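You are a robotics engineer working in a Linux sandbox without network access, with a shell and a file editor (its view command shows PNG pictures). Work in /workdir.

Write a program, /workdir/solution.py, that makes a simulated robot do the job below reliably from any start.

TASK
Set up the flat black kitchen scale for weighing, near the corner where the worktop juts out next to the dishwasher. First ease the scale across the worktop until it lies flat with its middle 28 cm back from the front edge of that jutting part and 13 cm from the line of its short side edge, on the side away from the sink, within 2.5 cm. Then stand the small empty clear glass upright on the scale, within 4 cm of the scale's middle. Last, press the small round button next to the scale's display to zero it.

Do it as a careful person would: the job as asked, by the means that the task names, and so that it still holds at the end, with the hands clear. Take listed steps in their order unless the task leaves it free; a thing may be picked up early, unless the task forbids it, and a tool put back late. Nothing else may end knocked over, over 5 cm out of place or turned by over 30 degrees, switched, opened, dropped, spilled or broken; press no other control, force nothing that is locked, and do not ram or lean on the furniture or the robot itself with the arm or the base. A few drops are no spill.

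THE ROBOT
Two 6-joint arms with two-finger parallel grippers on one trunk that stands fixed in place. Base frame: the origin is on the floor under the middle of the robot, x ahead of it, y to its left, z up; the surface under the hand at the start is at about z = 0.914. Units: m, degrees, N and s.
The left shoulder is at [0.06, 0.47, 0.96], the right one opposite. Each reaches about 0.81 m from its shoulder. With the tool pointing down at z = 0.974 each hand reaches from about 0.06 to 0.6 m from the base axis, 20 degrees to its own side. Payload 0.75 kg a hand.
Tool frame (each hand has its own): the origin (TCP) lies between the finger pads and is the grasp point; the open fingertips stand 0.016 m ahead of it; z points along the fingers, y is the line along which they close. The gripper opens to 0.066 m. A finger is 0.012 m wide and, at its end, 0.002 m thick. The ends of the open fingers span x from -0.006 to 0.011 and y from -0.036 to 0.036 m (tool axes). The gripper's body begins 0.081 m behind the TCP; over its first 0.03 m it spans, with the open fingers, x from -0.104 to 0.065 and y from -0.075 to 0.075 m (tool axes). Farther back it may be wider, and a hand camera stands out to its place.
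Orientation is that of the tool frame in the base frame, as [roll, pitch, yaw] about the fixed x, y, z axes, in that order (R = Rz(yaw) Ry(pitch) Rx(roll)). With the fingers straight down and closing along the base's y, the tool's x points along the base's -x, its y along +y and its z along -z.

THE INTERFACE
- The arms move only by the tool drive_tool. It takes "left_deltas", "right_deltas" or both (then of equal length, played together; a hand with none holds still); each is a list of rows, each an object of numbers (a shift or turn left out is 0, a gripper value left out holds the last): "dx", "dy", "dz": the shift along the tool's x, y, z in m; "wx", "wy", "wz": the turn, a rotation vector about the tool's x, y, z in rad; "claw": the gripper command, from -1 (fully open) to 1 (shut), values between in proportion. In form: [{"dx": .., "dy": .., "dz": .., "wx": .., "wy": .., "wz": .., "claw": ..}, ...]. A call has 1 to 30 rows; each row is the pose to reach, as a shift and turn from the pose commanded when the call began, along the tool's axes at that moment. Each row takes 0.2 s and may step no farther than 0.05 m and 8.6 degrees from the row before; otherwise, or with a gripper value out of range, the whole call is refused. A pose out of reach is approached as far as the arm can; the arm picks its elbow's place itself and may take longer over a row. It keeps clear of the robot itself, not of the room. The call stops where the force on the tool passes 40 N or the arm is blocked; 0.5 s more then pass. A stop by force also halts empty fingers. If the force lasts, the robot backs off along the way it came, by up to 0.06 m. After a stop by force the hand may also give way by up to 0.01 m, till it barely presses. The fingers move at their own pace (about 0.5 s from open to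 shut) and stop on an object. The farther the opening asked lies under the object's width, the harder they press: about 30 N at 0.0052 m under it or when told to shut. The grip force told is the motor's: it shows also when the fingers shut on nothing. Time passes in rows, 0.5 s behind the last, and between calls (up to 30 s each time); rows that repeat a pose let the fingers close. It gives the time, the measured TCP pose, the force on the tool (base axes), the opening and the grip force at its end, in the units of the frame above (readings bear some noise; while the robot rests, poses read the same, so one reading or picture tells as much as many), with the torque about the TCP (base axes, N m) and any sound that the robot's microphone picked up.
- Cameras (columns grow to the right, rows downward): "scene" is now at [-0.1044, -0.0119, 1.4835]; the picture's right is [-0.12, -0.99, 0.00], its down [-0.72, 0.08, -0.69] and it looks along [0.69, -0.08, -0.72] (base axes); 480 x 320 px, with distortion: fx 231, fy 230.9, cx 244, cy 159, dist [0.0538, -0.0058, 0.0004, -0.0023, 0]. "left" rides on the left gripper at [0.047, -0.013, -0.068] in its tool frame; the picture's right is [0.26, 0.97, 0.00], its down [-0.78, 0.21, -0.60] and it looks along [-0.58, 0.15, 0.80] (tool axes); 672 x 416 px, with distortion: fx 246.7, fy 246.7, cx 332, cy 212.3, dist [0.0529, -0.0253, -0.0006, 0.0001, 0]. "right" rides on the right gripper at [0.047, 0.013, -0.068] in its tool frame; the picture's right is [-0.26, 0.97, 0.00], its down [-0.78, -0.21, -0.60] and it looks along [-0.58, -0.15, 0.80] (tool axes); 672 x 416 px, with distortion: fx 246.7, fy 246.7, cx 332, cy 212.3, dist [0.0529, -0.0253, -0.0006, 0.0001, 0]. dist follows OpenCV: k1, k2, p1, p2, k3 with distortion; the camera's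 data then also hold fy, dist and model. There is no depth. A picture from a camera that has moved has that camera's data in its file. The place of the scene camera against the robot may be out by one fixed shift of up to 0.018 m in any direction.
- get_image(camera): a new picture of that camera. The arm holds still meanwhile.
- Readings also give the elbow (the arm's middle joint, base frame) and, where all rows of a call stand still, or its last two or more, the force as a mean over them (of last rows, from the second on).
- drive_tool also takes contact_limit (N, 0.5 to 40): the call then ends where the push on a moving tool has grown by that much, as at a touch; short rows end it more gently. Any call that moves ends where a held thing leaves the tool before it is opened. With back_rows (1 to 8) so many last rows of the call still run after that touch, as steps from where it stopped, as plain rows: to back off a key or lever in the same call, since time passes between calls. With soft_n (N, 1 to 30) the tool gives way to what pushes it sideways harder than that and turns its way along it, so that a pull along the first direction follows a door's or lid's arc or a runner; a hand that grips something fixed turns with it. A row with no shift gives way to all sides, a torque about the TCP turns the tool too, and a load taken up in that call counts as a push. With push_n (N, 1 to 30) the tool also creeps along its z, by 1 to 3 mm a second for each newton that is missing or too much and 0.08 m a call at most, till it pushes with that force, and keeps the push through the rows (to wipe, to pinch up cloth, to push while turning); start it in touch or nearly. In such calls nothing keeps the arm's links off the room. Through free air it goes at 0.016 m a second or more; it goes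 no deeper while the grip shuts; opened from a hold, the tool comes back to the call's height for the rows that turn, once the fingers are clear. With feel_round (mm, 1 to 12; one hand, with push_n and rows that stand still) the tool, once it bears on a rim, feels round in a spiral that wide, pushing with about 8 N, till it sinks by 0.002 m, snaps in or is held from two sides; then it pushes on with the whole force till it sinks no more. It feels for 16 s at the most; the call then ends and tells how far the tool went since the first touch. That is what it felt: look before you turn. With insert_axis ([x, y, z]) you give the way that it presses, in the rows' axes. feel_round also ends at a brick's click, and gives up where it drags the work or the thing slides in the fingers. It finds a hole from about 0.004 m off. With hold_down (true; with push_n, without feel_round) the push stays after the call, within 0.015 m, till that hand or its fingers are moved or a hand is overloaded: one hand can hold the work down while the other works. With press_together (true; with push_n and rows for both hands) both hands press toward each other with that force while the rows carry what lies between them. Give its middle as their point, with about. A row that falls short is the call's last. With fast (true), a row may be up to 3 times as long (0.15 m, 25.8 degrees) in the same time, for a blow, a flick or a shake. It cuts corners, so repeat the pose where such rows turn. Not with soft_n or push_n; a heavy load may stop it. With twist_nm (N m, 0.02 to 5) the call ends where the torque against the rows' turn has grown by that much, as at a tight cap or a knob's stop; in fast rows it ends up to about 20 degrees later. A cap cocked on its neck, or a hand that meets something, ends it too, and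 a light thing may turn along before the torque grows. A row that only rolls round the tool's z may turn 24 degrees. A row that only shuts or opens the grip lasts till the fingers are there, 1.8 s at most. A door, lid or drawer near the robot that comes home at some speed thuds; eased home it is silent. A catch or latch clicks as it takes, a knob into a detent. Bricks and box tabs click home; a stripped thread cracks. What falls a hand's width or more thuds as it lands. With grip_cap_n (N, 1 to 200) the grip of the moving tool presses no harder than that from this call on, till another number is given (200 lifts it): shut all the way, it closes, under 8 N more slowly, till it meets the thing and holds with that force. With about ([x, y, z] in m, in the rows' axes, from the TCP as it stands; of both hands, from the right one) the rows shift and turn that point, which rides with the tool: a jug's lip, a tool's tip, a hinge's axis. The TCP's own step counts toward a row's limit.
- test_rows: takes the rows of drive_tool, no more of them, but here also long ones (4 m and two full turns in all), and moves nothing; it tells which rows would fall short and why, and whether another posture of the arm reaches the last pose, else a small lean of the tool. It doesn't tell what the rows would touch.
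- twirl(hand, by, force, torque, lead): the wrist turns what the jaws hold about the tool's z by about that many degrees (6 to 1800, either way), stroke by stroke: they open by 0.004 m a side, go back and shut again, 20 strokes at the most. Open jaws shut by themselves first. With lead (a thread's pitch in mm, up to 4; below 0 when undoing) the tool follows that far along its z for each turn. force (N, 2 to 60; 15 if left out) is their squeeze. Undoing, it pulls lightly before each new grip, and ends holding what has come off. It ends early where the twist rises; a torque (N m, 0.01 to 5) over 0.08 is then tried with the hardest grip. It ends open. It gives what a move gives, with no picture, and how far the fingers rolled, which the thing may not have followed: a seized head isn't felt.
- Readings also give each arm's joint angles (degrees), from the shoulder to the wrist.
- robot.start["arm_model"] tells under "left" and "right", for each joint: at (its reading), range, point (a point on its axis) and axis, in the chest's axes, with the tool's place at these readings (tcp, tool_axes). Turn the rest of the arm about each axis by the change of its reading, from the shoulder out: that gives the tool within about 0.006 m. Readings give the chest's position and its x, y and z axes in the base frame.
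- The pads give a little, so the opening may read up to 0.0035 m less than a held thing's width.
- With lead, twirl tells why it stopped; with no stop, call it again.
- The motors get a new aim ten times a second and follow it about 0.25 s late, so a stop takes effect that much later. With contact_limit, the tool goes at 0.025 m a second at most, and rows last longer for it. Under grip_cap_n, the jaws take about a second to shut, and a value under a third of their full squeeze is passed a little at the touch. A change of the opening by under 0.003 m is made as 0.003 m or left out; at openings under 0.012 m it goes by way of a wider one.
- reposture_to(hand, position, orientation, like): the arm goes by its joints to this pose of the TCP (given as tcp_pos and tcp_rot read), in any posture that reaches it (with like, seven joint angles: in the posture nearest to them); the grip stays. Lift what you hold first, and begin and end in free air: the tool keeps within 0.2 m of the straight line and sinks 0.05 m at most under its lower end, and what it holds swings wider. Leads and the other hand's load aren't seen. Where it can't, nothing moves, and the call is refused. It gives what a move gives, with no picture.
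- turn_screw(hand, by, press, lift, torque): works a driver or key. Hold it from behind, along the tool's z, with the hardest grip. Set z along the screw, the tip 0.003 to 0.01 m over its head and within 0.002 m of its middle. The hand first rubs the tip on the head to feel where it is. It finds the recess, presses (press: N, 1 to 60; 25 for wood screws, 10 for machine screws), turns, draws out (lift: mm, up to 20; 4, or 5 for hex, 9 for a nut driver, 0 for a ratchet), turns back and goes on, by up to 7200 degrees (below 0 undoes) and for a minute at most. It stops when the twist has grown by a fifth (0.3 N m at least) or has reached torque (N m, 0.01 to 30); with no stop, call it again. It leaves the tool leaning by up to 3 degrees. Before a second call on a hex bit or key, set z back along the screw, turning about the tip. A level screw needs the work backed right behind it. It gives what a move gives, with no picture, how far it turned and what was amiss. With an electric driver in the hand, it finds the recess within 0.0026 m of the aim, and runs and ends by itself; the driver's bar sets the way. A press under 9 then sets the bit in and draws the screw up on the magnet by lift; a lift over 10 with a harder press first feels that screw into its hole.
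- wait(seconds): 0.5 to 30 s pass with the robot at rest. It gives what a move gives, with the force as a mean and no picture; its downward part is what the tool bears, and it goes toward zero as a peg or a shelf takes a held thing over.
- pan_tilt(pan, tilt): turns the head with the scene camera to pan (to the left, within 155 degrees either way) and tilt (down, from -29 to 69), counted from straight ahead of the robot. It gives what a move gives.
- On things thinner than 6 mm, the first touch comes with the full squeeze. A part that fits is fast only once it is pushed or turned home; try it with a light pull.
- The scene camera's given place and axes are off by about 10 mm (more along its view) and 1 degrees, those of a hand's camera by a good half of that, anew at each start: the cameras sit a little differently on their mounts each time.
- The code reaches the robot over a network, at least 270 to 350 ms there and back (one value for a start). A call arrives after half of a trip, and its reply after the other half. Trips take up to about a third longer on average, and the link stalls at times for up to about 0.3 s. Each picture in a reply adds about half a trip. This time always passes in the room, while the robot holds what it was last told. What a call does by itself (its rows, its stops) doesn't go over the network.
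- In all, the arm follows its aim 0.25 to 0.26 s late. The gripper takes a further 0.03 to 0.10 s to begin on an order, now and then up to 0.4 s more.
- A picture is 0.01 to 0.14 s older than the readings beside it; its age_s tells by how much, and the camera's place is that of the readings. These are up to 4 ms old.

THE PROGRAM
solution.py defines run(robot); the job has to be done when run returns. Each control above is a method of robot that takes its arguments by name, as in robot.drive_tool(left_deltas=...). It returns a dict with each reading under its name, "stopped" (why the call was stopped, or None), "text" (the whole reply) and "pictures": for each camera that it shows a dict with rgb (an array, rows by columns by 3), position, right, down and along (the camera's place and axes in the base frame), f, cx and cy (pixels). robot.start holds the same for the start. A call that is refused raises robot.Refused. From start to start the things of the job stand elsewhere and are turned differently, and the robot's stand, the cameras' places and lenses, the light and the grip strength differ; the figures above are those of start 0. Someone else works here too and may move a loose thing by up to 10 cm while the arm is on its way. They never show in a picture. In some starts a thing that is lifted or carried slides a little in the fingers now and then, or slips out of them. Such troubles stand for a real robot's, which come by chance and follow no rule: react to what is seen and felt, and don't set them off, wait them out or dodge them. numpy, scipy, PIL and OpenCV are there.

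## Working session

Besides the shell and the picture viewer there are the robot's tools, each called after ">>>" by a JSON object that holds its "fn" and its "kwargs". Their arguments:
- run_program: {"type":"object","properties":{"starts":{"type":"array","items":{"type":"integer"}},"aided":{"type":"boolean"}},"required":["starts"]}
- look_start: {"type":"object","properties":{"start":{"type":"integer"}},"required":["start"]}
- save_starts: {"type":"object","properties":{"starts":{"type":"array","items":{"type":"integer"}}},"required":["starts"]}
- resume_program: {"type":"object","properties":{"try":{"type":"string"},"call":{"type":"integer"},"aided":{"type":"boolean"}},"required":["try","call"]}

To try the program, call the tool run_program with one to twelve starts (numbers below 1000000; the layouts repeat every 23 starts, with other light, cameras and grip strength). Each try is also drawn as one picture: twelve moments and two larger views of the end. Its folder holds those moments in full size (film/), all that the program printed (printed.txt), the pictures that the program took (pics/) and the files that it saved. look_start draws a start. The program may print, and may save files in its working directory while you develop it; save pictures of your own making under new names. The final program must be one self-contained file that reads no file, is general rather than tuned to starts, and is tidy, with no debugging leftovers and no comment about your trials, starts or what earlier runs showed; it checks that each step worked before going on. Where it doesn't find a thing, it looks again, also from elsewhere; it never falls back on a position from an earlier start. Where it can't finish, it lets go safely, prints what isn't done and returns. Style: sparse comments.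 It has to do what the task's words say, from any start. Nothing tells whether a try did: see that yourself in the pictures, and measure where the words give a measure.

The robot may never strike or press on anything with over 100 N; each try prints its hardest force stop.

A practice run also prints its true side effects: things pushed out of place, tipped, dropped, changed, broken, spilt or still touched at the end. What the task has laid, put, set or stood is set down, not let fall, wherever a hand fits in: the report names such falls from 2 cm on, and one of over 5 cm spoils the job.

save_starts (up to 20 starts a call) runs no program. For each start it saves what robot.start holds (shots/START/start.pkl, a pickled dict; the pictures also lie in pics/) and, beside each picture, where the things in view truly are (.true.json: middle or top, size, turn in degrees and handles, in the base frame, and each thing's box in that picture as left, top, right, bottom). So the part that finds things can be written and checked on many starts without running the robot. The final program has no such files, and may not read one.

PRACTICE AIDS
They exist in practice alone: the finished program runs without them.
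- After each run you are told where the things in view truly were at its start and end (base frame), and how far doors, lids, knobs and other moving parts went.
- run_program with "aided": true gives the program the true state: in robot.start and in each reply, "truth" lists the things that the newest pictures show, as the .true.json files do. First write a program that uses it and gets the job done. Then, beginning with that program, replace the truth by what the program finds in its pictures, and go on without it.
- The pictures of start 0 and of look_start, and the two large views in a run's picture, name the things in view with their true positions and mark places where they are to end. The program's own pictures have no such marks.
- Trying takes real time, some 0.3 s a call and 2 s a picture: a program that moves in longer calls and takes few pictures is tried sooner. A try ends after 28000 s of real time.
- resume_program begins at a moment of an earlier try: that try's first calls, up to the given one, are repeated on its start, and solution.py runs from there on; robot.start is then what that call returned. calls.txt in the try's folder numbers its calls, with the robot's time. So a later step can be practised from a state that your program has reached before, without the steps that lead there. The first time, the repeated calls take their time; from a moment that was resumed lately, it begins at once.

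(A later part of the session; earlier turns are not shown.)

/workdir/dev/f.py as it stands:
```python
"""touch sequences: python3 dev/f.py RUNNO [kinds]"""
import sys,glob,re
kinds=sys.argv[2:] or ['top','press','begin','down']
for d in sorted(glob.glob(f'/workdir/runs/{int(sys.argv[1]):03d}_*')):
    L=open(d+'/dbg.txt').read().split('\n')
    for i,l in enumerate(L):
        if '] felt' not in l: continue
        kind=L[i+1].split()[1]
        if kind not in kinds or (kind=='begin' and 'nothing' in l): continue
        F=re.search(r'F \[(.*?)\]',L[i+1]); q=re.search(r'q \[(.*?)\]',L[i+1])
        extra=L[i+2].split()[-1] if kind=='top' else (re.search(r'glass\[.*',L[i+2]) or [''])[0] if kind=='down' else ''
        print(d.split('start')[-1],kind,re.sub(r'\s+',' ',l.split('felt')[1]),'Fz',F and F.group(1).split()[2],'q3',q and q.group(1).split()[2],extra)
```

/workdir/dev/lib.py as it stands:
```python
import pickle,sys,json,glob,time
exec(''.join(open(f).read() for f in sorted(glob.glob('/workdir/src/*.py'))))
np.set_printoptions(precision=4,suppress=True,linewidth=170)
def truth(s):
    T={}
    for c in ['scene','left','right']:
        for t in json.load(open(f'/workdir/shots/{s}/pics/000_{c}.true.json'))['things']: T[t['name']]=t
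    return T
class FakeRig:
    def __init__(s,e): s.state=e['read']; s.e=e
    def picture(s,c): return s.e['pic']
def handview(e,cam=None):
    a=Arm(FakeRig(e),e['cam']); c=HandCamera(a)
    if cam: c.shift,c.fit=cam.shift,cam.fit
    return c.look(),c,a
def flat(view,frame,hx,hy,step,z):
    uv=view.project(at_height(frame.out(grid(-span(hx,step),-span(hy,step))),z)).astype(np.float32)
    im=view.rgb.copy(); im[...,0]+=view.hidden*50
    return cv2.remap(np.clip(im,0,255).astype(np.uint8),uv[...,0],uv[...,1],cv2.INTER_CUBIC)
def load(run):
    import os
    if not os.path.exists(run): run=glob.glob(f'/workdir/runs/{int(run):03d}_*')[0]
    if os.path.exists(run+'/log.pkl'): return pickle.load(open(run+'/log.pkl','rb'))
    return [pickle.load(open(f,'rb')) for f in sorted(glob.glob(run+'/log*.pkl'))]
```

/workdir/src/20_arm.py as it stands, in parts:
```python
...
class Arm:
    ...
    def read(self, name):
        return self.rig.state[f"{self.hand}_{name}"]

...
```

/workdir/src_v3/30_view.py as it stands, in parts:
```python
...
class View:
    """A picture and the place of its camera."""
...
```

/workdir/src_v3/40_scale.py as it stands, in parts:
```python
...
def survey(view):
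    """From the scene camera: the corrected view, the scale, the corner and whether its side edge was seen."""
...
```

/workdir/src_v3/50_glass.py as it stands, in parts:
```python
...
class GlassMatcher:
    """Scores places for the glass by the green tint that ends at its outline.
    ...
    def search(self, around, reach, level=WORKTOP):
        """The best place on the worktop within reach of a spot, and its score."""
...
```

>>> {"fn": "run_program", "kwargs": {"starts": [63,51,43,33], "aided": true}}

```text
start 63: the program ran to its end; ended at 596 s after 283 calls; force stops 0; side effects: none; picture: runs/028_start63/film.png
truly, at the start (base frame, m): kitchen scale middle [0.321, -0.122, 0.923], turned -90.0 degrees; near end of the bench top [0.655, -0.095, 0.914], turned -90.0 degrees; juice glass middle [0.563, 0.086, 0.952], turned 68.0 degrees; kitchen scale tare button middle [0.235, -0.177, 0.933], slid to -0.0 (shut 0.0, open 0.002); used dinner plate middle [0.615, -0.41, 0.926], turned -90.0 degrees; dishwasher start button middle [0.377, 0.132, 0.808], slid to -0.0 (shut 0.0, open 0.003); dishwasher quick button middle [0.377, 0.19, 0.808], slid to -0.0 (shut 0.0, open 0.003); dishwasher power button middle [0.377, 0.248, 0.808], slid to -0.0 (shut 0.0, open 0.003); cutlery drawer middle [0.526, -0.34, 0.751], slid to 0.0 (shut 0.0, open 0.59); used cereal bowl middle [0.56, -0.65, 0.948], turned -90.0 degrees; spray trigger middle [0.715, 0.115, 1.144], turned to -0.0 degrees (shut 0.0, open 22.0)
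truly, at the end (base frame, m): kitchen scale middle [0.532, -0.141, 0.923], turned -75.0 degrees; near end of the bench top [0.655, -0.095, 0.914], turned -90.0 degrees; juice glass middle [0.563, 0.086, 0.952], turned 68.0 degrees; kitchen scale tare button middle [0.463, -0.216, 0.933], slid to -0.0 (shut 0.0, open 0.002); salad spinner bowl middle [0.588, 0.392, 0.984], turned -90.0 degrees; salad spinner basket middle [0.588, 0.392, 0.977], turned -90.0 degrees; striped tea towel middle [0.478, 0.648, 0.929], its own corners [[0.507, 0.755, 0.843], [0.314, 0.615, 0.861], [0.511, 0.55, 0.921], [0.376, 0.661, 0.941]], 25% lying open; used dinner plate middle [0.615, -0.41, 0.926], turned -90.0 degrees; used cereal bowl middle [0.56, -0.65, 0.948], turned -90.0 degrees; dishwasher power button middle [0.377, 0.248, 0.808], slid to -0.0 (shut 0.0, open 0.003); frying pan middle [0.699, 0.47, 0.986], turned 77.0 degrees; dishwasher quick button middle [0.377, 0.19, 0.808], slid to -0.0 (shut 0.0, open 0.003); printed drying mat middle [0.666, 0.453, 0.917], turned -90.0 degrees
truly, parts that move: kitchen scale tare button slides from 0 (shut) to 2 (open) mm: -0 at the start, -0 to -0 on the way, -0 at the end; dishwasher start button slides from 0 (shut) to 3 (open) mm: -0 at the start, -0 to -0 on the way, -0 at the end; dishwasher quick button slides from 0 (shut) to 3 (open) mm: -0 at the start, -0 to -0 on the way, -0 at the end; dishwasher power button slides from 0 (shut) to 3 (open) mm: -0 at the start, -0 to -0 on the way, -0 at the end; cutlery drawer slides from 0 (shut) to 590 (open) mm: 0 at the start, 0 to 0 on the way, 0 at the end; spray trigger turns from 0 (shut) to 22 (open) degrees: -0 at the start, -0 to -0 on the way, -0 at the end; utensil drawer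 slides from 0 (shut) to 590 (open) mm: 0 at the start, 0 to 0 on the way, 0 at the end
Not done the scale is not at its place, and the glass and the button are left

start 51: the program ran to its end; ended at 529 s after 279 calls; force stops 0; side effects: none; picture: runs/028_start51/film.png
truly, at the start (base frame, m): kitchen scale middle [0.459, -0.079, 0.923], turned -90.0 degrees; near end of the bench top [0.755, -0.045, 0.914], turned -90.0 degrees; juice glass middle [0.633, 0.206, 0.952], turned -122.0 degrees; kitchen scale tare button middle [0.373, -0.134, 0.933], slid to -0.0 (shut 0.0, open 0.002); dishwasher start button middle [0.477, 0.182, 0.808], slid to -0.0 (shut 0.0, open 0.003); dishwasher quick button middle [0.477, 0.24, 0.808], slid to -0.0 (shut 0.0, open 0.003); dishwasher power button middle [0.477, 0.298, 0.808], slid to -0.0 (shut 0.0, open 0.003)
truly, at the end (base frame, m): kitchen scale middle [0.619, -0.112, 0.923], turned -81.0 degrees; near end of the bench top [0.755, -0.045, 0.914], turned -90.0 degrees; juice glass middle [0.608, -0.088, 0.97], turned -146.0 degrees; salad spinner bowl middle [0.688, 0.442, 0.984], turned -90.0 degrees; dishwasher power button middle [0.477, 0.298, 0.808], slid to -0.0 (shut 0.0, open 0.003); salad spinner basket middle [0.688, 0.442, 0.977], turned -90.0 degrees; striped tea towel middle [0.578, 0.698, 0.929], its own corners [[0.607, 0.805, 0.843], [0.414, 0.665, 0.861], [0.611, 0.6, 0.921], [0.476, 0.711, 0.941]], 25% lying open; used cereal bowl middle [0.66, -0.6, 0.948], turned -90.0 degrees; dishwasher quick button middle [0.477, 0.24, 0.808], slid to -0.0 (shut 0.0, open 0.003)
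truly, parts that move: kitchen scale tare button slides from 0 (shut) to 2 (open) mm: -0 at the start, -0 to 2 on the way, -0 at the end; dishwasher start button slides from 0 (shut) to 3 (open) mm: -0 at the start, -0 to -0 on the way, -0 at the end; dishwasher quick button slides from 0 (shut) to 3 (open) mm: -0 at the start, -0 to -0 on the way, -0 at the end; dishwasher power button slides from 0 (shut) to 3 (open) mm: -0 at the start, -0 to -0 on the way, -0 at the end; cutlery drawer slides from 0 (shut) to 590 (open) mm: 0 at the start, 0 to 0 on the way, 0 at the end; spray trigger turns from 0 (shut) to 22 (open) degrees: -0 at the start, -0 to -0 on the way, -0 at the end; utensil drawer slides from 0 (shut) to 590 (open) mm: 0 at the start, 0 to 0 on the way, 0 at the end
Done

start 43: the program ran to its end; ended at 581 s after 386 calls; force stops 0; side effects: none; picture: runs/028_start43/film.png
truly, at the start (base frame, m): kitchen scale middle [0.347, -0.187, 0.923], turned -90.0 degrees; near end of the bench top [0.655, -0.045, 0.914], turned -90.0 degrees; juice glass middle [0.541, 0.15, 0.952], turned 16.0 degrees; kitchen scale tare button middle [0.261, -0.242, 0.933], slid to -0.0 (shut 0.0, open 0.002); dishwasher start button middle [0.377, 0.182, 0.808], slid to -0.0 (shut 0.0, open 0.003); used dinner plate middle [0.615, -0.36, 0.926], turned -90.0 degrees; dishwasher quick button middle [0.377, 0.24, 0.808], slid to -0.0 (shut 0.0, open 0.003); dishwasher power button middle [0.377, 0.298, 0.808], slid to -0.0 (shut 0.0, open 0.003); cutlery drawer middle [0.526, -0.289, 0.751], slid to 0.0 (shut 0.0, open 0.59); used cereal bowl middle [0.56, -0.6, 0.948], turned -90.0 degrees
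truly, at the end (base frame, m): kitchen scale middle [0.508, -0.115, 0.923], turned -95.0 degrees; near end of the bench top [0.655, -0.045, 0.914], turned -90.0 degrees; juice glass middle [0.5, -0.115, 0.97], turned -19.0 degrees; kitchen scale tare button middle [0.418, -0.163, 0.933], slid to -0.0 (shut 0.0, open 0.002); salad spinner bowl middle [0.588, 0.442, 0.984], turned -90.0 degrees; salad spinner basket middle [0.588, 0.442, 0.977], turned -90.0 degrees; used cereal bowl middle [0.56, -0.6, 0.948], turned -90.0 degrees; striped tea towel middle [0.478, 0.698, 0.929], its own corners [[0.507, 0.805, 0.843], [0.314, 0.666, 0.861], [0.511, 0.6, 0.921], [0.376, 0.711, 0.941]], 25% lying open; dishwasher power button middle [0.377, 0.298, 0.808], slid to -0.0 (shut 0.0, open 0.003); used dinner plate middle [0.615, -0.36, 0.926], turned -90.0 degrees; dishwasher quick button middle [0.377, 0.24, 0.808], slid to -0.0 (shut 0.0, open 0.003); frying pan middle [0.699, 0.52, 0.986], turned 77.0 degrees; printed drying mat middle [0.666, 0.503, 0.917], turned -90.0 degrees; dishwasher start button middle [0.377, 0.182, 0.808], slid to -0.0 (shut 0.0, open 0.003); used coffee mug middle [0.54, -0.76, 0.961], turned -130.0 degrees
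truly, parts that move: kitchen scale tare button slides from 0 (shut) to 2 (open) mm: -0 at the start, -0 to 2 on the way, -0 at the end; dishwasher start button slides from 0 (shut) to 3 (open) mm: -0 at the start, -0 to -0 on the way, -0 at the end; dishwasher quick button slides from 0 (shut) to 3 (open) mm: -0 at the start, -0 to -0 on the way, -0 at the end; dishwasher power button slides from 0 (shut) to 3 (open) mm: -0 at the start, -0 to -0 on the way, -0 at the end; cutlery drawer slides from 0 (shut) to 590 (open) mm: 0 at the start, 0 to 0 on the way, 0 at the end; utensil drawer slides from 0 (shut) to 590 (open) mm: 0 at the start, 0 to 0 on the way, 0 at the end; spray trigger turns from 0 (shut) to 22 (open) degrees: -0 at the start, -0 to -0 on the way, -0 at the end
Done

start 33: the program ran to its end; ended at 480 s after 296 calls; force stops 0; side effects: none; picture: runs/028_start33/film.png
truly, at the start (base frame, m): kitchen scale middle [0.42, -0.023, 0.923], turned -90.0 degrees; near end of the bench top [0.705, 0.005, 0.914], turned -90.0 degrees; juice glass middle [0.672, 0.19, 0.952], turned -61.0 degrees; kitchen scale tare button middle [0.334, -0.078, 0.933], slid to -0.0 (shut 0.0, open 0.002); dishwasher start button middle [0.427, 0.232, 0.808], slid to -0.0 (shut 0.0, open 0.003); dishwasher quick button middle [0.427, 0.29, 0.808], slid to -0.0 (shut 0.0, open 0.003); dishwasher power button middle [0.427, 0.348, 0.808], slid to -0.0 (shut 0.0, open 0.003)
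truly, at the end (base frame, m): kitchen scale middle [0.561, -0.066, 0.923], turned -88.0 degrees; near end of the bench top [0.705, 0.005, 0.914], turned -90.0 degrees; juice glass middle [0.556, -0.07, 0.97], turned -99.0 degrees; kitchen scale tare button middle [0.477, -0.124, 0.933], slid to -0.0 (shut 0.0, open 0.002); salad spinner bowl middle [0.638, 0.492, 0.984], turned -90.0 degrees; salad spinner basket middle [0.638, 0.492, 0.977], turned -90.0 degrees; used cereal bowl middle [0.61, -0.55, 0.948], turned -90.0 degrees; used coffee mug middle [0.59, -0.71, 0.961], turned -130.0 degrees; striped tea towel middle [0.528, 0.748, 0.929], its own corners [[0.557, 0.855, 0.843], [0.364, 0.715, 0.861], [0.561, 0.65, 0.921], [0.426, 0.761, 0.941]], 25% lying open
truly, parts that move: kitchen scale tare button slides from 0 (shut) to 2 (open) mm: -0 at the start, -0 to 2 on the way, -0 at the end; dishwasher start button slides from 0 (shut) to 3 (open) mm: -0 at the start, -0 to -0 on the way, -0 at the end; dishwasher quick button slides from 0 (shut) to 3 (open) mm: -0 at the start, -0 to -0 on the way, -0 at the end; dishwasher power button slides from 0 (shut) to 3 (open) mm: -0 at the start, -0 to -0 on the way, -0 at the end; spray trigger turns from 0 (shut) to 22 (open) degrees: -0 at the start, -0 to -0 on the way, -0 at the end; cutlery drawer slides from 0 (shut) to 590 (open) mm: 0 at the start, 0 to 0 on the way, 0 at the end; utensil drawer slides from 0 (shut) to 590 (open) mm: 0 at the start, 0 to 0 on the way, 0 at the end
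Done
```

```bash
cd /workdir && python3 dev/s.py 28; python3 dev/f.py 28 down begin; for s in 63 51 43; do echo == $s; sed -n '/phase 2/,$p' runs/028_start$s/dbg.txt | grep -e stance -e seat -e "\] push " -e "TRUTH" | cut -c1-112 | head -17; done
```

```text
028_start33 E(131,-44,-1d) Lt24 st6 ok E(176,0,-1d) Rt12 st6 ok E(63,-1,2d) Rt30 st9 ok E(-4,-2,2d) ok E(-43,-1,2d) Lt45s st13 Rt33s st4 ok E(-7,-6,1d) g0.52 servo0.37@22 servo0.32@23 servo0.35@24 servo0.36@25 w54 un0.97 E(-8,-5,1d) on(-4,-6)0.53 on(-10,-2)0.37 btn0.67@32 on(-12,-4)0.35 click E(-7,-6,1d) on(-6,-6)0.53 ink29
028_start43 E(152,68,1d) Rt12 st9 ok E(218,-8,-2d) Rt12 st4 ok E(82,6,-0d) Rt12 st9 ok E(-1,1,-1d) ok E(-61,10,-1d) close0.52@13 Lt45s st4 Rt12s st16 ok E(-58,6,-4d) close0.59@20 Lt45s st9 Rt12s st8 ok E(-5,-4,-4d) g0.58 w55 un1.00 on(-8,-2)0.52 on(-4,-2)0.35 on(-2,0)0.34 click E(-5,-4,-4d) on(-10,-4)0.52 ink30
028_start51 E(143,-40,1d) close0.57@2 Rt12 st24 ABORT@3 E(168,-10,1d) close0.57@5 Rt12 ok E(68,-1,-1d) Rt30 st4 ok E(6,-2,1d) ok E(-19,-32,1d) ABORT@12 Lt45s Rt33s ok E(-18,-10,10d) close0.55@19 g0.52 w55 W57 W54 un0.91 E(-16,-10,10d) on(-10,24)0.51 on(-20,20)0.34 on(26,32)0.29 click E(-16,-10,10d) on(-6,26)0.51 ink29
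028_start63 E(179,-40,-0d) close0.57@2 Rt12 st8 ok E(79,-4,-2d) Rt12 st4 ok E(-3,2,-1d) ok E(-33,-49,-1d) ABORT@10 ABORT@12 ABORT@14 Lt45s Rt12s ok E(-33,-20,10d) Lt45s st8 ABORT@22 ABORT@24 E(-32,-21,11d) ABORT@26 Lt45s ABORT@28 E(-32,-30,15d) ABORT@30 ABORT@32 ABORT@34 ABORT@36 E(-32,-30,15d)
33 down  [ 0.3 0.1 3.4 2.3 -0. 0.1 0.1 0.2] Fz 7 q3 55 glass[ 0.558 -0.072  0.971]y-100t4
43 down  [ 2.4 2.7 1.1 2.9 2.3 5.2 5.8 1.9 1.3 -0. 0.1 -0. ] Fz 4 q3 54 glass[ 0.499 -0.115  0.97 ]y-19t2
51 down  [ 0.1 0.1 -0.1 -0. 0.1 0.1] Fz 6 q3 24 glass[ 0.61  -0.082  0.973]y-151t10
== 63
[16] stance left 45 -50.0 1 0.543 [-0.0733  0.0865]
[16] seat   t 231.3 [ 0.4616 -0.0208  0.926 ] e [ 2 -3 10] q [-52  34  77   6  27  -1] F [-10  14   3] w 0.0
[17]    TRUTH right scale[ 0.536 -0.123  0.923]y-91t0 glass[0.563 0.086 0.952]y68t0
[17] stance right 12 50.0 1 0.428 [-0.0767 -0.0835]
[17] seat   t 269.9 [ 0.4602 -0.2182  0.9306] e [1 0 8] q [ 32  19  90   1  60 -17] F [-6 -6 10] w 0.0
[17] push   t 275.1 [ 0.4645 -0.0278  0.926 ] e [ 5  5 10] q [-52  36  73   7  29  -3] F [-14  24   7] w 0.0
[17] push   t 275.1 [ 0.4631 -0.2112  0.9306] e [ 3 -8  8] q [ 33  20  88   0  62 -16] F [-18 -19   7] w 0.0
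[17] push   t 287.1 [ 0.4297 -0.0741  0.9277] e [18 12 12] q [-58  39  66  16  34 -15] F [-5 26  8] w 0.0
[18]    TRUTH left scale[ 0.532 -0.15   0.923]y-80t0 glass[0.563 0.086 0.952]y68t0
[18] push   t 287.1 [ 0.4287 -0.2535  0.9305] e [2 4 8] q [ 30  11 102   2  56 -20] F [14 11  2] w 0.0
[20]    TRUTH scene scale[ 0.532 -0.151  0.923]y-80t0 glass[0.563 0.086 0.952]y68t0
[21] stance left 45 -43.904 1 0.575 [-0.0149  0.0837]
[23]    TRUTH scene scale[ 0.532 -0.149  0.923]y-79t0 glass[0.563 0.086 0.952]y68t0
[28] stance left 45 -43.377 1 0.574 [-0.0157  0.0835]
[29]    TRUTH scene scale[ 0.532 -0.141  0.923]y-75t0 glass[0.563 0.086 0.952]y68t0
== 51
[14] stance left 45 -50.0 1 0.562 [-0.077   0.0832]
[14] seat   t 264.5 [0.5475 0.0066 0.9367] e [ 1 -1  7] q [-42  40  64 -12  31  11] F [-19  16   4] w 0.0
[15] stance right 33 50.0 1 0.467 [-0.0729 -0.0868]
[15] seat   t 309.0 [ 0.5451 -0.1895  0.9293] e [0 2 6] q [ 26  26  85  17  42 -38] F [ 3  2 15] w 0.0
[15] push   t 313.1 [0.5519 0.0002 0.9365] e [5 4 7] q [-42  42  60 -10  33  10] F [-19  22   1] w 0.0
[15] push   t 313.1 [ 0.5486 -0.1871  0.9291] e [ 3 -8  6] q [ 27  26  83  14  43 -36] F [-21 -14   5] w 0.0
[15] push   t 321.3 [ 0.5302 -0.0289  0.9366] e [14 12  7] q [-46  43  58  -3  33   0] F [-13  23   3] w 0.0
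[16]    TRUTH left scale[ 0.619 -0.111  0.923]y-81t0 glass[0.633 0.206 0.952]y-122t0
[16] push   t 321.3 [ 0.5281 -0.2132  0.9293] e [1 2 6] q [ 24  21  92  18  40 -41] F [17  9 -1] w 0.0
[18]    TRUTH scene scale[ 0.619 -0.112  0.923]y-81t0 glass[0.633 0.206 0.952]y-122t0
[25]    TRUTH left scale[ 0.619 -0.112  0.923]y-81t0 glass[0.633 0.205 0.952]y-122t2
[26]    TRUTH scene scale[ 0.619 -0.112  0.923]y-81t0 glass[ 0.612 -0.081  0.973]y-151t11
[27]    TRUTH left scale[ 0.619 -0.112  0.923]y-81t0 glass[ 0.61  -0.082  0.973]y-151t10
[28]    TRUTH scene scale[ 0.619 -0.112  0.923]y-81t0 glass[ 0.608 -0.088  0.97 ]y-146t0
== 43
[13] stance left 45 -50.0 1 0.494 [-0.0742  0.0857]
[14] seat   t 218.0 [ 0.49   -0.0191  0.9305] e [ 3 -2  4] q [-47  37  70  -9  30  11] F [0 0 5] w 0.0
[15]    TRUTH right scale[ 0.563 -0.129  0.923]y-92t0 glass[0.541 0.15  0.952]y16t0
[15] stance right 12 50.0 1 0.45 [-0.0758 -0.0843]
[16] seat   t 260.0 [ 0.4849 -0.22    0.9312] e [ 3 -2 19] q [ 30  22  86   1  61 -18] F [-4 -7 23] w 0.0
[16] push   t 262.9 [ 0.4884 -0.0205  0.9307] e [1 5 4] q [-48  38  68  -8  33   9] F [-15  20   3] w 0.0
[16] push   t 262.9 [ 0.4863 -0.2183  0.9313] e [ 4 -9 19] q [ 30  23  84   1  62 -17] F [-23 -22  14] w 0.0
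[16] push   t 274.8 [ 0.4274 -0.0151  0.9303] e [ 2 -2  3] q [-53  29  85  -2  23   1] F [ 13 -17  -1] w 0.0
[17]    TRUTH left scale[ 0.561 -0.125  0.923]y-95t0 glass[0.541 0.15  0.952]y16t0
[17] push   t 274.8 [ 0.4254 -0.2007  0.9316] e [14 -4 20] q [ 37  14  97  -1  56 -10] F [23  7 10] w 0.0
[20] stance left 45 -50.143 1 0.494 [-0.0687  0.0902]
[21] seat   t 360.1 [ 0.4927 -0.0117  0.9306] e [ 1 -2  7] q [-46  36  72 -12  29  14] F [-13  13   2] w 0.0
[22] stance right 12 49.857 1 0.45 [-0.0809 -0.0794]
[23] seat   t 403.3 [ 0.4774 -0.2099  0.9345] e [ 2 -1 17] q [ 32  21  86   0  61 -16] F [ 0 -4 20] w 0.0
[23] push   t 407.3 [ 0.4967 -0.0147  0.9306] e [6 7 7] q [-46  37  69  -9  31  12] F [-19  27   5] w 0.0
[23] push   t 407.3 [ 0.4816 -0.2059  0.9334] e [ 6 -9 15] q [ 32  23  84   0  63 -16] F [-21 -21  10] w 0.0
[23] push   t 419.1 [ 0.4334 -0.0079  0.9305] e [11  8  7] q [-52  28  86  -3  23   2] F [16 -9 -2] w 0.0
```

```bash
cd /workdir && awk '/\[20\] scale error/,/\[31\]/' runs/028_start63/dbg.txt | cut -c1-150; cat > dev/t19.py <<'E'
exec(open('/workdir/dev/lib.py').read())
import os
errs=[]
for d in sorted(glob.glob('/workdir/runs/02[0128]_*')):
    out=[]
    for f in sorted(glob.glob(d+'/log*.pkl'))[:14]:
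        e=pickle.load(open(f,'rb'))
        if e['cam']!='scene': continue
        g=np.array(e['truth']['juice glass']['centre'])
        if g[2]>.96: continue
        r=survey(View(e['pic']))
        if not r: continue
        sc,scale,corner,_=r; t=time.time()
        p,s=GlassMatcher(sc,0.7).search(corner.out([.36,.15]),.17)
        rel=(p[:2]-scale.xy)-(g[:2]-e['truth']['kitchen scale']['centre'][:2])
        out.append(f'({rel[0]*1000:.0f},{rel[1]*1000:.0f}){s:.2f}')
    print(d.split('/')[-1],*out[:3],round(time.time()-t,1))
E
sed -i '1a debug=lambda *a:None' dev/t19.py; python3 dev/t19.py
```

```text
[20] scale error [-0.0331 -0.0203] [ 0.5276 -0.1442] 10.096 -0.785 True
[21] close left 0.727 (array([ 0.5368, -0.154 ]), 0.0121, array([-4.8,  2.7,  2.6])) [ 0.0057  0.002  -0.0032] 0.634
[21] stance left 45 -43.904 1 0.575 [-0.0149  0.0837]
[22] still there [-0.0078 -0.0019]
[22] felt nothing [25.9]
[22] pushed False 2 [-0.0334 -0.0199]
[23]    TRUTH scene scale[ 0.532 -0.149  0.923]y-79t0 glass[0.563 0.086 0.952]y68t0
[23] scale error [-0.0319 -0.0212] [ 0.5258 -0.1451] 10.602 -0.656 True
[24] close left 0.659 (array([ 0.5401, -0.1385]), 0.0089, array([-3.3,  1.5,  3.1])) [ 0.0057  0.002  -0.0032] 0.634
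[24] pushed False 2 [-0.0321 -0.0208]
[25] scale error [-0.0319 -0.0211] [ 0.5257 -0.1451] 10.591 -0.654 True
[26] close left 0.682 (array([ 0.5371, -0.1416]), 0.0101, array([-3.6,  1.8,  2.9])) [ 0.0057  0.002  -0.0032] 0.634
[26] pushed False 2 [-0.0321 -0.0208]
[27] scale error [-0.0324 -0.0213] [ 0.5268 -0.1442] 10.623 -0.712 True
[28] close left 0.75 (array([ 0.5361, -0.1518]), 0.0115, array([-4.8,  2.6,  2.7])) [ 0.0057  0.002  -0.0032] 0.634
[28] stance left 45 -43.377 1 0.574 [-0.0157  0.0835]
[28] felt nothing [  4.    8.3  -3.8   3.6 -14.7  17.   -2.4  -2.6   2.8  -0.3  -0.1 -10.2  21.8]
[28] pushed False 2 [-0.0327 -0.0209]
[29]    TRUTH scene scale[ 0.532 -0.141  0.923]y-75t0 glass[0.563 0.086 0.952]y68t0
[29] scale error [-0.0316 -0.0297] [ 0.5246 -0.1371] 14.805 -0.612 True
[30] close left 0.773 (array([ 0.5376, -0.1304]), 0.0115, array([-3.2,  1.9,  3. ])) [ 0.0057  0.002  -0.0032] 0.634
[30] pushed False 2 [-0.0319 -0.0293]
[31] scale error [-0.0316 -0.0298] [ 0.5246 -0.137 ] 14.781 -0.62 True
020_start11 (10,1)0.40 (-7,-7)0.43 (-4,-5)0.43 0.4
020_start13 (6,2)0.36 (8,2)0.36 0.4
020_start14 (-15,-7)0.31 (10,3)0.37 (14,4)0.38 0.4
020_start15 (10,8)0.30 (-2,2)0.38 (8,3)0.38 0.5
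020_start16 (-9,8)0.37 (-12,3)0.35 (-2,5)0.35 0.4
020_start17 (-11,1)0.36 (-16,-2)0.39 (-7,1)0.38 0.4
020_start18 (-11,0)0.45 (-18,-2)0.44 (0,1)0.44 0.4
020_start19 (-11,-3)0.31 (-4,-2)0.38 (3,0)0.37 0.5
021_start13 (-4,-1)0.35 (8,2)0.37 (6,-1)0.35 0.4
021_start17 (-11,1)0.37 (-6,-1)0.41 (-6,-0)0.42 0.4
021_start20 (-7,1)0.44 (-11,-1)0.44 (-13,-3)0.45 0.4
021_start21 (8,3)0.42 (-13,-1)0.40 (4,2)0.39 0.4
021_start22 (-5,3)0.46 (-0,6)0.44 (6,4)0.46 0.4
022_start25 (-0,2)0.39 (-7,-1)0.38 (3,2)0.41 0.4
022_start26 (14,2)0.46 (-1,0)0.45 (-2,-1)0.46 0.5
022_start28 (-15,-3)0.38 (-8,0)0.37 (-18,-4)0.38 0.4
022_start40 (-15,-2)0.40 (-8,-1)0.38 (-8,-2)0.41 0.4
028_start33 (-9,-4)0.33 (-9,-7)0.38 (-0,-0)0.36 0.4
028_start43 (2,7)0.42 (-20,-1)0.46 (-15,-0)0.45 0.4
028_start51 (30,12)0.13 (13,7)0.20 (27,8)0.21 0.4
028_start63 (1,0)0.35 (-6,-2)0.42 (-13,-4)0.43 0.5
```

```bash
cd /workdir && wc -l src/*.py && cat src/10_head.py src/20_arm.py
```

```text
   52 src/10_head.py
  217 src/20_arm.py
  126 src/30_view.py
  249 src/40_scale.py
   96 src/50_glass.py
  407 src/60_job.py
 1147 total
"""Slide the kitchen scale to its place, stand the glass on it and zero it."""
import copy

import cv2
import numpy as np
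from scipy import ndimage
from scipy.optimize import least_squares
from scipy.spatial.transform import Rotation

WORKTOP, SLAB = 0.914, 0.038
GOAL_BACK, GOAL_SIDE = 0.28, 0.13

# Scale axes: x from the display to the far end, y to the left.
SCALE_HALF, SCALE_FEET = np.array([0.11, 0.085]), 0.1
SCALE_TOP, PLATE = WORKTOP + 0.018, 0.0064
DISPLAY, DISPLAY_HALF = np.array([-0.0865, 0.0]), np.array([0.0121, 0.0304])
BUTTON = np.array([-0.086, -0.055])

GLASS_HEIGHT, GLASS_FOOT, GLASS_RIM = 0.075, 0.0245, 0.030

SHOULDER = {"left": np.array([0.06, 0.47, 0.96]), "right": np.array([0.06, -0.47, 0.96])}
UPPER_ARM, FOREARM, HAND_LENGTH, ELBOW_BEND = 0.3059, 0.3, 0.1997, 11.31
FINGERTIP = 0.016
UP = np.array([0.0, 0.0, 1.0])


class Trouble(Exception):
    """A step that cannot be finished."""


def norm(v):
    return float(np.linalg.norm(v))


def heading(degrees):
    return np.array([np.cos(np.radians(degrees)), np.sin(np.radians(degrees))])


def bearing(v):
    return float(np.degrees(np.arctan2(v[1], v[0])))


def turn(points, degrees):
    c, s = heading(degrees)
    return np.asarray(points) @ np.array([[c, s], [-s, c]])


def at_height(xy, z):
    xy = np.asarray(xy, float)
    return np.concatenate([xy, np.broadcast_to(z, xy.shape[:-1])[..., None]], -1)


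# ---------------------------------------------------------------- arms

def tool_axes(azimuth, tilt=0.0):
    """Fingers tilted from straight down toward the azimuth, their closing line level."""
    return Rotation.from_euler("ZY", [azimuth, -tilt], degrees=True).as_matrix() @ np.diag([-1.0, 1.0, -1.0])


def wrap(degrees):
    return (np.asarray(degrees) + 180.0) % 360.0 - 180.0


def forward(q):
    """Tool pose from the shoulder, for joint angles counted about right-handed axes."""
    upper = Rotation.from_euler("ZY", [q[0], q[1] + ELBOW_BEND], degrees=True)
    fore = Rotation.from_euler("ZY", [q[0], q[1] + q[2]], degrees=True)
    tool = fore * Rotation.from_euler("ZYZ", q[3:], degrees=True)
    return upper.apply(UPPER_ARM * UP) + fore.apply(FOREARM * UP) + tool.apply(HAND_LENGTH * UP), tool.as_matrix()


def inverse(position, axes, near):
    wrist = position - HAND_LENGTH * axes[:, 2]
    span = min(norm(wrist), UPPER_ARM + FOREARM - 3e-4)
    lean = np.arctan2(norm(wrist[:2]), wrist[2])
    upper = np.degrees(lean - np.arccos((UPPER_ARM**2 + span**2 - FOREARM**2) / (2 * UPPER_ARM * span)))
    fore = np.degrees(lean + np.arccos((FOREARM**2 + span**2 - UPPER_ARM**2) / (2 * FOREARM * span)))
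    m = Rotation.from_euler("ZY", [bearing(wrist), fore], degrees=True).as_matrix().T @ axes
    roll, pitch, spin = bearing(m[:2, 2]), np.degrees(np.arccos(np.clip(m[2, 2], -1, 1))), bearing([-m[2, 0], m[2, 1]])
    if abs(wrap(roll - near[3])) > 90:
        roll, pitch, spin = wrap(roll + 180), -pitch, wrap(spin + 180)
    return np.array([bearing(wrist), upper - ELBOW_BEND, fore - upper + ELBOW_BEND, roll, pitch, spin])


class Arm:
    """Moves one arm along straight lines, leading each joint by its sag and friction."""

    SAG = np.array([0.0, 1.35, 0.3, 0.0, 0.15, 0.0])
    FRICTION = np.array([0.15, 0.9, 0.45, 0.15, 0.45, 0.15])
    EASY_SPAN, FULL_SPAN, STRETCHED = 0.56, 0.603, 55.0

    def __init__(self, rig, hand):
        self.rig, self.hand, self.shoulder = rig, hand, SHOULDER[hand]
        self.side = 1.0 if hand == "left" else -1.0
        self.signs = np.array([-self.side, 1, 1, -self.side, 1, -self.side])
        self.aim = self.goal = (self.position, self.axes)
        self.way = np.zeros(6)
        self.leads = np.array([-self.SAG - self.FRICTION, -self.SAG + self.FRICTION])

    def read(self, name):
        return self.rig.state[f"{self.hand}_{name}"]

    @property
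    def position(self):
        return np.array(self.read("tcp_pos"), float)

    @property
    def axes(self):
        return Rotation.from_euler("xyz", self.read("tcp_rot"), degrees=True).as_matrix()

    @property
    def opening(self):
        return self.read("gripper_width")

    @property
    def joints(self):
        return np.delete(np.array(self.read("joint angles"), float), 2) * self.signs

    def solve(self, position, axes, near=None):
        return inverse(position - self.shoulder, axes, self.joints if near is None else near)

    def azimuth(self, point):
        return bearing(point[:2] - self.shoulder[:2])

    def stretch(self, position, axes):
        return norm(position - HAND_LENGTH * axes[:, 2] - self.shoulder)

    def within_reach(self, position, axes, span=EASY_SPAN):
        """The position, drawn level toward the shoulder as far as the arm's length asks."""
        wrist = position - HAND_LENGTH * axes[:, 2] - self.shoulder
        excess = norm(wrist[:2]) - np.sqrt(span**2 - wrist[2] ** 2)
        return position - at_height(max(excess, 0.0) * heading(bearing(wrist)), 0.0)

    def jump(self, position, axes):
        """Goes by the joints, which also makes the commanded pose known exactly."""
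        q = self.solve(position, axes, np.zeros(6))
        self.way = np.sign(q - self.joints)
        self.rig.call("reposture_to", hand=self.hand, position=position.tolist(),
                      orientation=Rotation.from_matrix(axes).as_euler("xyz", degrees=True).tolist(),
                      like=np.insert(q * self.signs, 2, 0.0).tolist())
        self.aim = self.goal = (position, axes)
        if self.rig.state["stopped"]:
            self.aim = self.goal = (self.position, self.axes)

    def line(self, position, axes, step):
        start, start_axes = self.position, self.axes
        twist = Rotation.from_matrix(start_axes.T @ axes).as_rotvec()
        count = int(max(1, np.ceil(norm(position - start) / step), np.ceil(np.degrees(norm(twist)) / 5)))
        return [(start + (position - start) * k, start_axes @ Rotation.from_rotvec(twist * k).as_matrix())
                for k in np.arange(count + 1) / count]

    def stairs(self, path):
        """Near full stretch the shoulder and the elbow take turns, as their joint friction would read as a blow."""
        stepped, last = path[:1], self.solve(*path[0])
        for position, axes in path[1:]:
            q = self.solve(position, axes, last)
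            if min(q[2], last[2]) < self.STRETCHED and (q[1] - last[1]) * (q[2] - last[2]) < 0:
                treads = np.linspace(last, q, 2 + int(abs(q[2] - last[2]) / 3.5))
                for before, after in zip(treads, treads[1:]):
                    riser = after.copy()
                    riser[1:3] = np.minimum(before, after)[1:3] - 0.3
                    for tcp, tool in map(forward, (riser, riser, after, after)):
                        stepped.append((self.shoulder + tcp + HAND_LENGTH * (axes - tool)[:, 2], axes))
            else:
                stepped.append((position, axes))
            last = q
        return stepped

    def plan(self, path):
        """Commanded poses, each with the way that the joints last moved."""
        q = self.solve(*path[0])
        way, last, aims = self.way, self.solve(*self.aim), []
        for position, axes in path[1:]:
            wanted = self.solve(position, axes, q)
            way = np.clip(way + (wanted - q) / 0.08, -1, 1)
            q = wanted
            led = q + (self.leads[0] * (1 - way) + self.leads[1] * (1 + way)) / 2
            led[2] = max(led[2], ELBOW_BEND + 3.5)
            parts = 1 + int(max(np.abs(led - last) / [4, 4, 7, 7, 6, 7]))
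            while True:
                poses = [forward(last + (led - last) * k / parts) for k in range(parts + 1)]
                if all(norm(a[0] - b[0]) < 0.045 and np.trace(a[1].T @ b[1]) > 1 + 2 * np.cos(np.radians(8))
                       for a, b in zip(poses, poses[1:])):
                    break
                parts += 1
            aims += [(p + self.shoulder, r, way) for p, r in poses[1:]]
            last = led
        return aims

    def rows(self, aims):
        start, axes = self.aim
        return [dict(zip(("dx", "dy", "dz", "wx", "wy", "wz"),
                         map(float, (*axes.T @ (p - start), *Rotation.from_matrix(axes.T @ r).as_rotvec()))))
                for p, r, _ in aims]

    def learn(self):
        """Takes each joint's present lag as its lead for the way that it last moved."""
        lag = self.solve(*self.aim) - self.solve(self.position, self.axes)
        for row, way in enumerate((-1, 1)):
            usual = -self.SAG + way * self.FRICTION
            moved = self.way * way > 0.9
            self.leads[row, moved] = np.clip(lag, usual - 1.2, usual + 1.2)[moved]

    def move(self, position, axes=None, step=0.025, within=np.inf, level=False):
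        """Returns False when the arm was stopped; `level` keeps strictly to the line."""
        axes = self.goal[1] if axes is None else axes
        for _ in range(4):
            path = self.line(position, axes, step)
            if not self.rig.follow({self: path if level else self.stairs(path)}):
                return False
            self.learn()
            if norm(self.position - position) < within:
                break
        return True

    def feel_down(self, lowest, patience=3):
        """Sinks by the shoulder alone to the height `lowest`; True if the tool stalls before, for `patience` steps."""
        q, heights = self.solve(*self.goal), [self.position[2]]
        while heights[-1] > lowest:
            steps = patience if heights[0] - heights[-1] > 0.004 else 6
            if len(heights) > 40 or (len(heights) > steps and np.ptp(heights[-1 - steps:]) < 0.0006 * steps):
                debug("felt", np.round(-np.diff(heights) * 1000, 1))
                return True
            q[1] += np.degrees(0.003 / norm(self.position - self.shoulder))
            position, axes = forward(q)
            if not self.rig.follow({self: [self.goal, (self.shoulder + position, axes)]}):
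                return True
            heights.append(self.position[2])
        debug("felt nothing", np.round(-np.diff(heights) * 1000, 1))
        return False

    def grip(self, claw):
        self.rig.call("drive_tool", **{f"{self.hand}_deltas": [{"claw": float(claw)}] * 4})

    def park(self):
        spot = at_height(self.shoulder[:2] + 0.24 * heading(-7 * self.side), 1.17)
        self.jump(spot, tool_axes(self.azimuth(spot)))


class Rig:
    def __init__(self, robot):
        self.robot, self.state = robot, dict(robot.start)
        self.left, self.right = Arm(self, "left"), Arm(self, "right")

    def call(self, name, **arguments):
        reply = getattr(self.robot, name)(**arguments)
        self.state.update(reply)
        return reply

    def follow(self, paths):
        """Drives each arm along its path, all at once; False when they were stopped on the way."""
        plans = {arm: arm.plan(path) for arm, path in paths.items()}
        count = max(map(len, plans.values()))
        for first in range(0, count, 30):
            parts = {arm: (aims + aims[-1:] * count)[first:min(first + 30, count)] for arm, aims in plans.items()}
            reply = self.call("drive_tool", **{f"{arm.hand}_deltas": arm.rows(part) for arm, part in parts.items()})
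            for arm, part in parts.items():
                arm.aim, arm.way, arm.goal = part[-1][:2], part[-1][2], paths[arm][-1]
            if reply["stopped"] or "commanded pose" in reply["text"] or any(norm(arm.position - arm.aim[0]) > 0.06 for arm in paths):
                for arm in paths:
                    arm.aim = arm.goal = (arm.position, arm.axes)
                    arm.way = np.zeros(6)
                return False
        return True

    def picture(self, camera):
        return self.call("get_image", camera=camera)["pictures"][camera]
```

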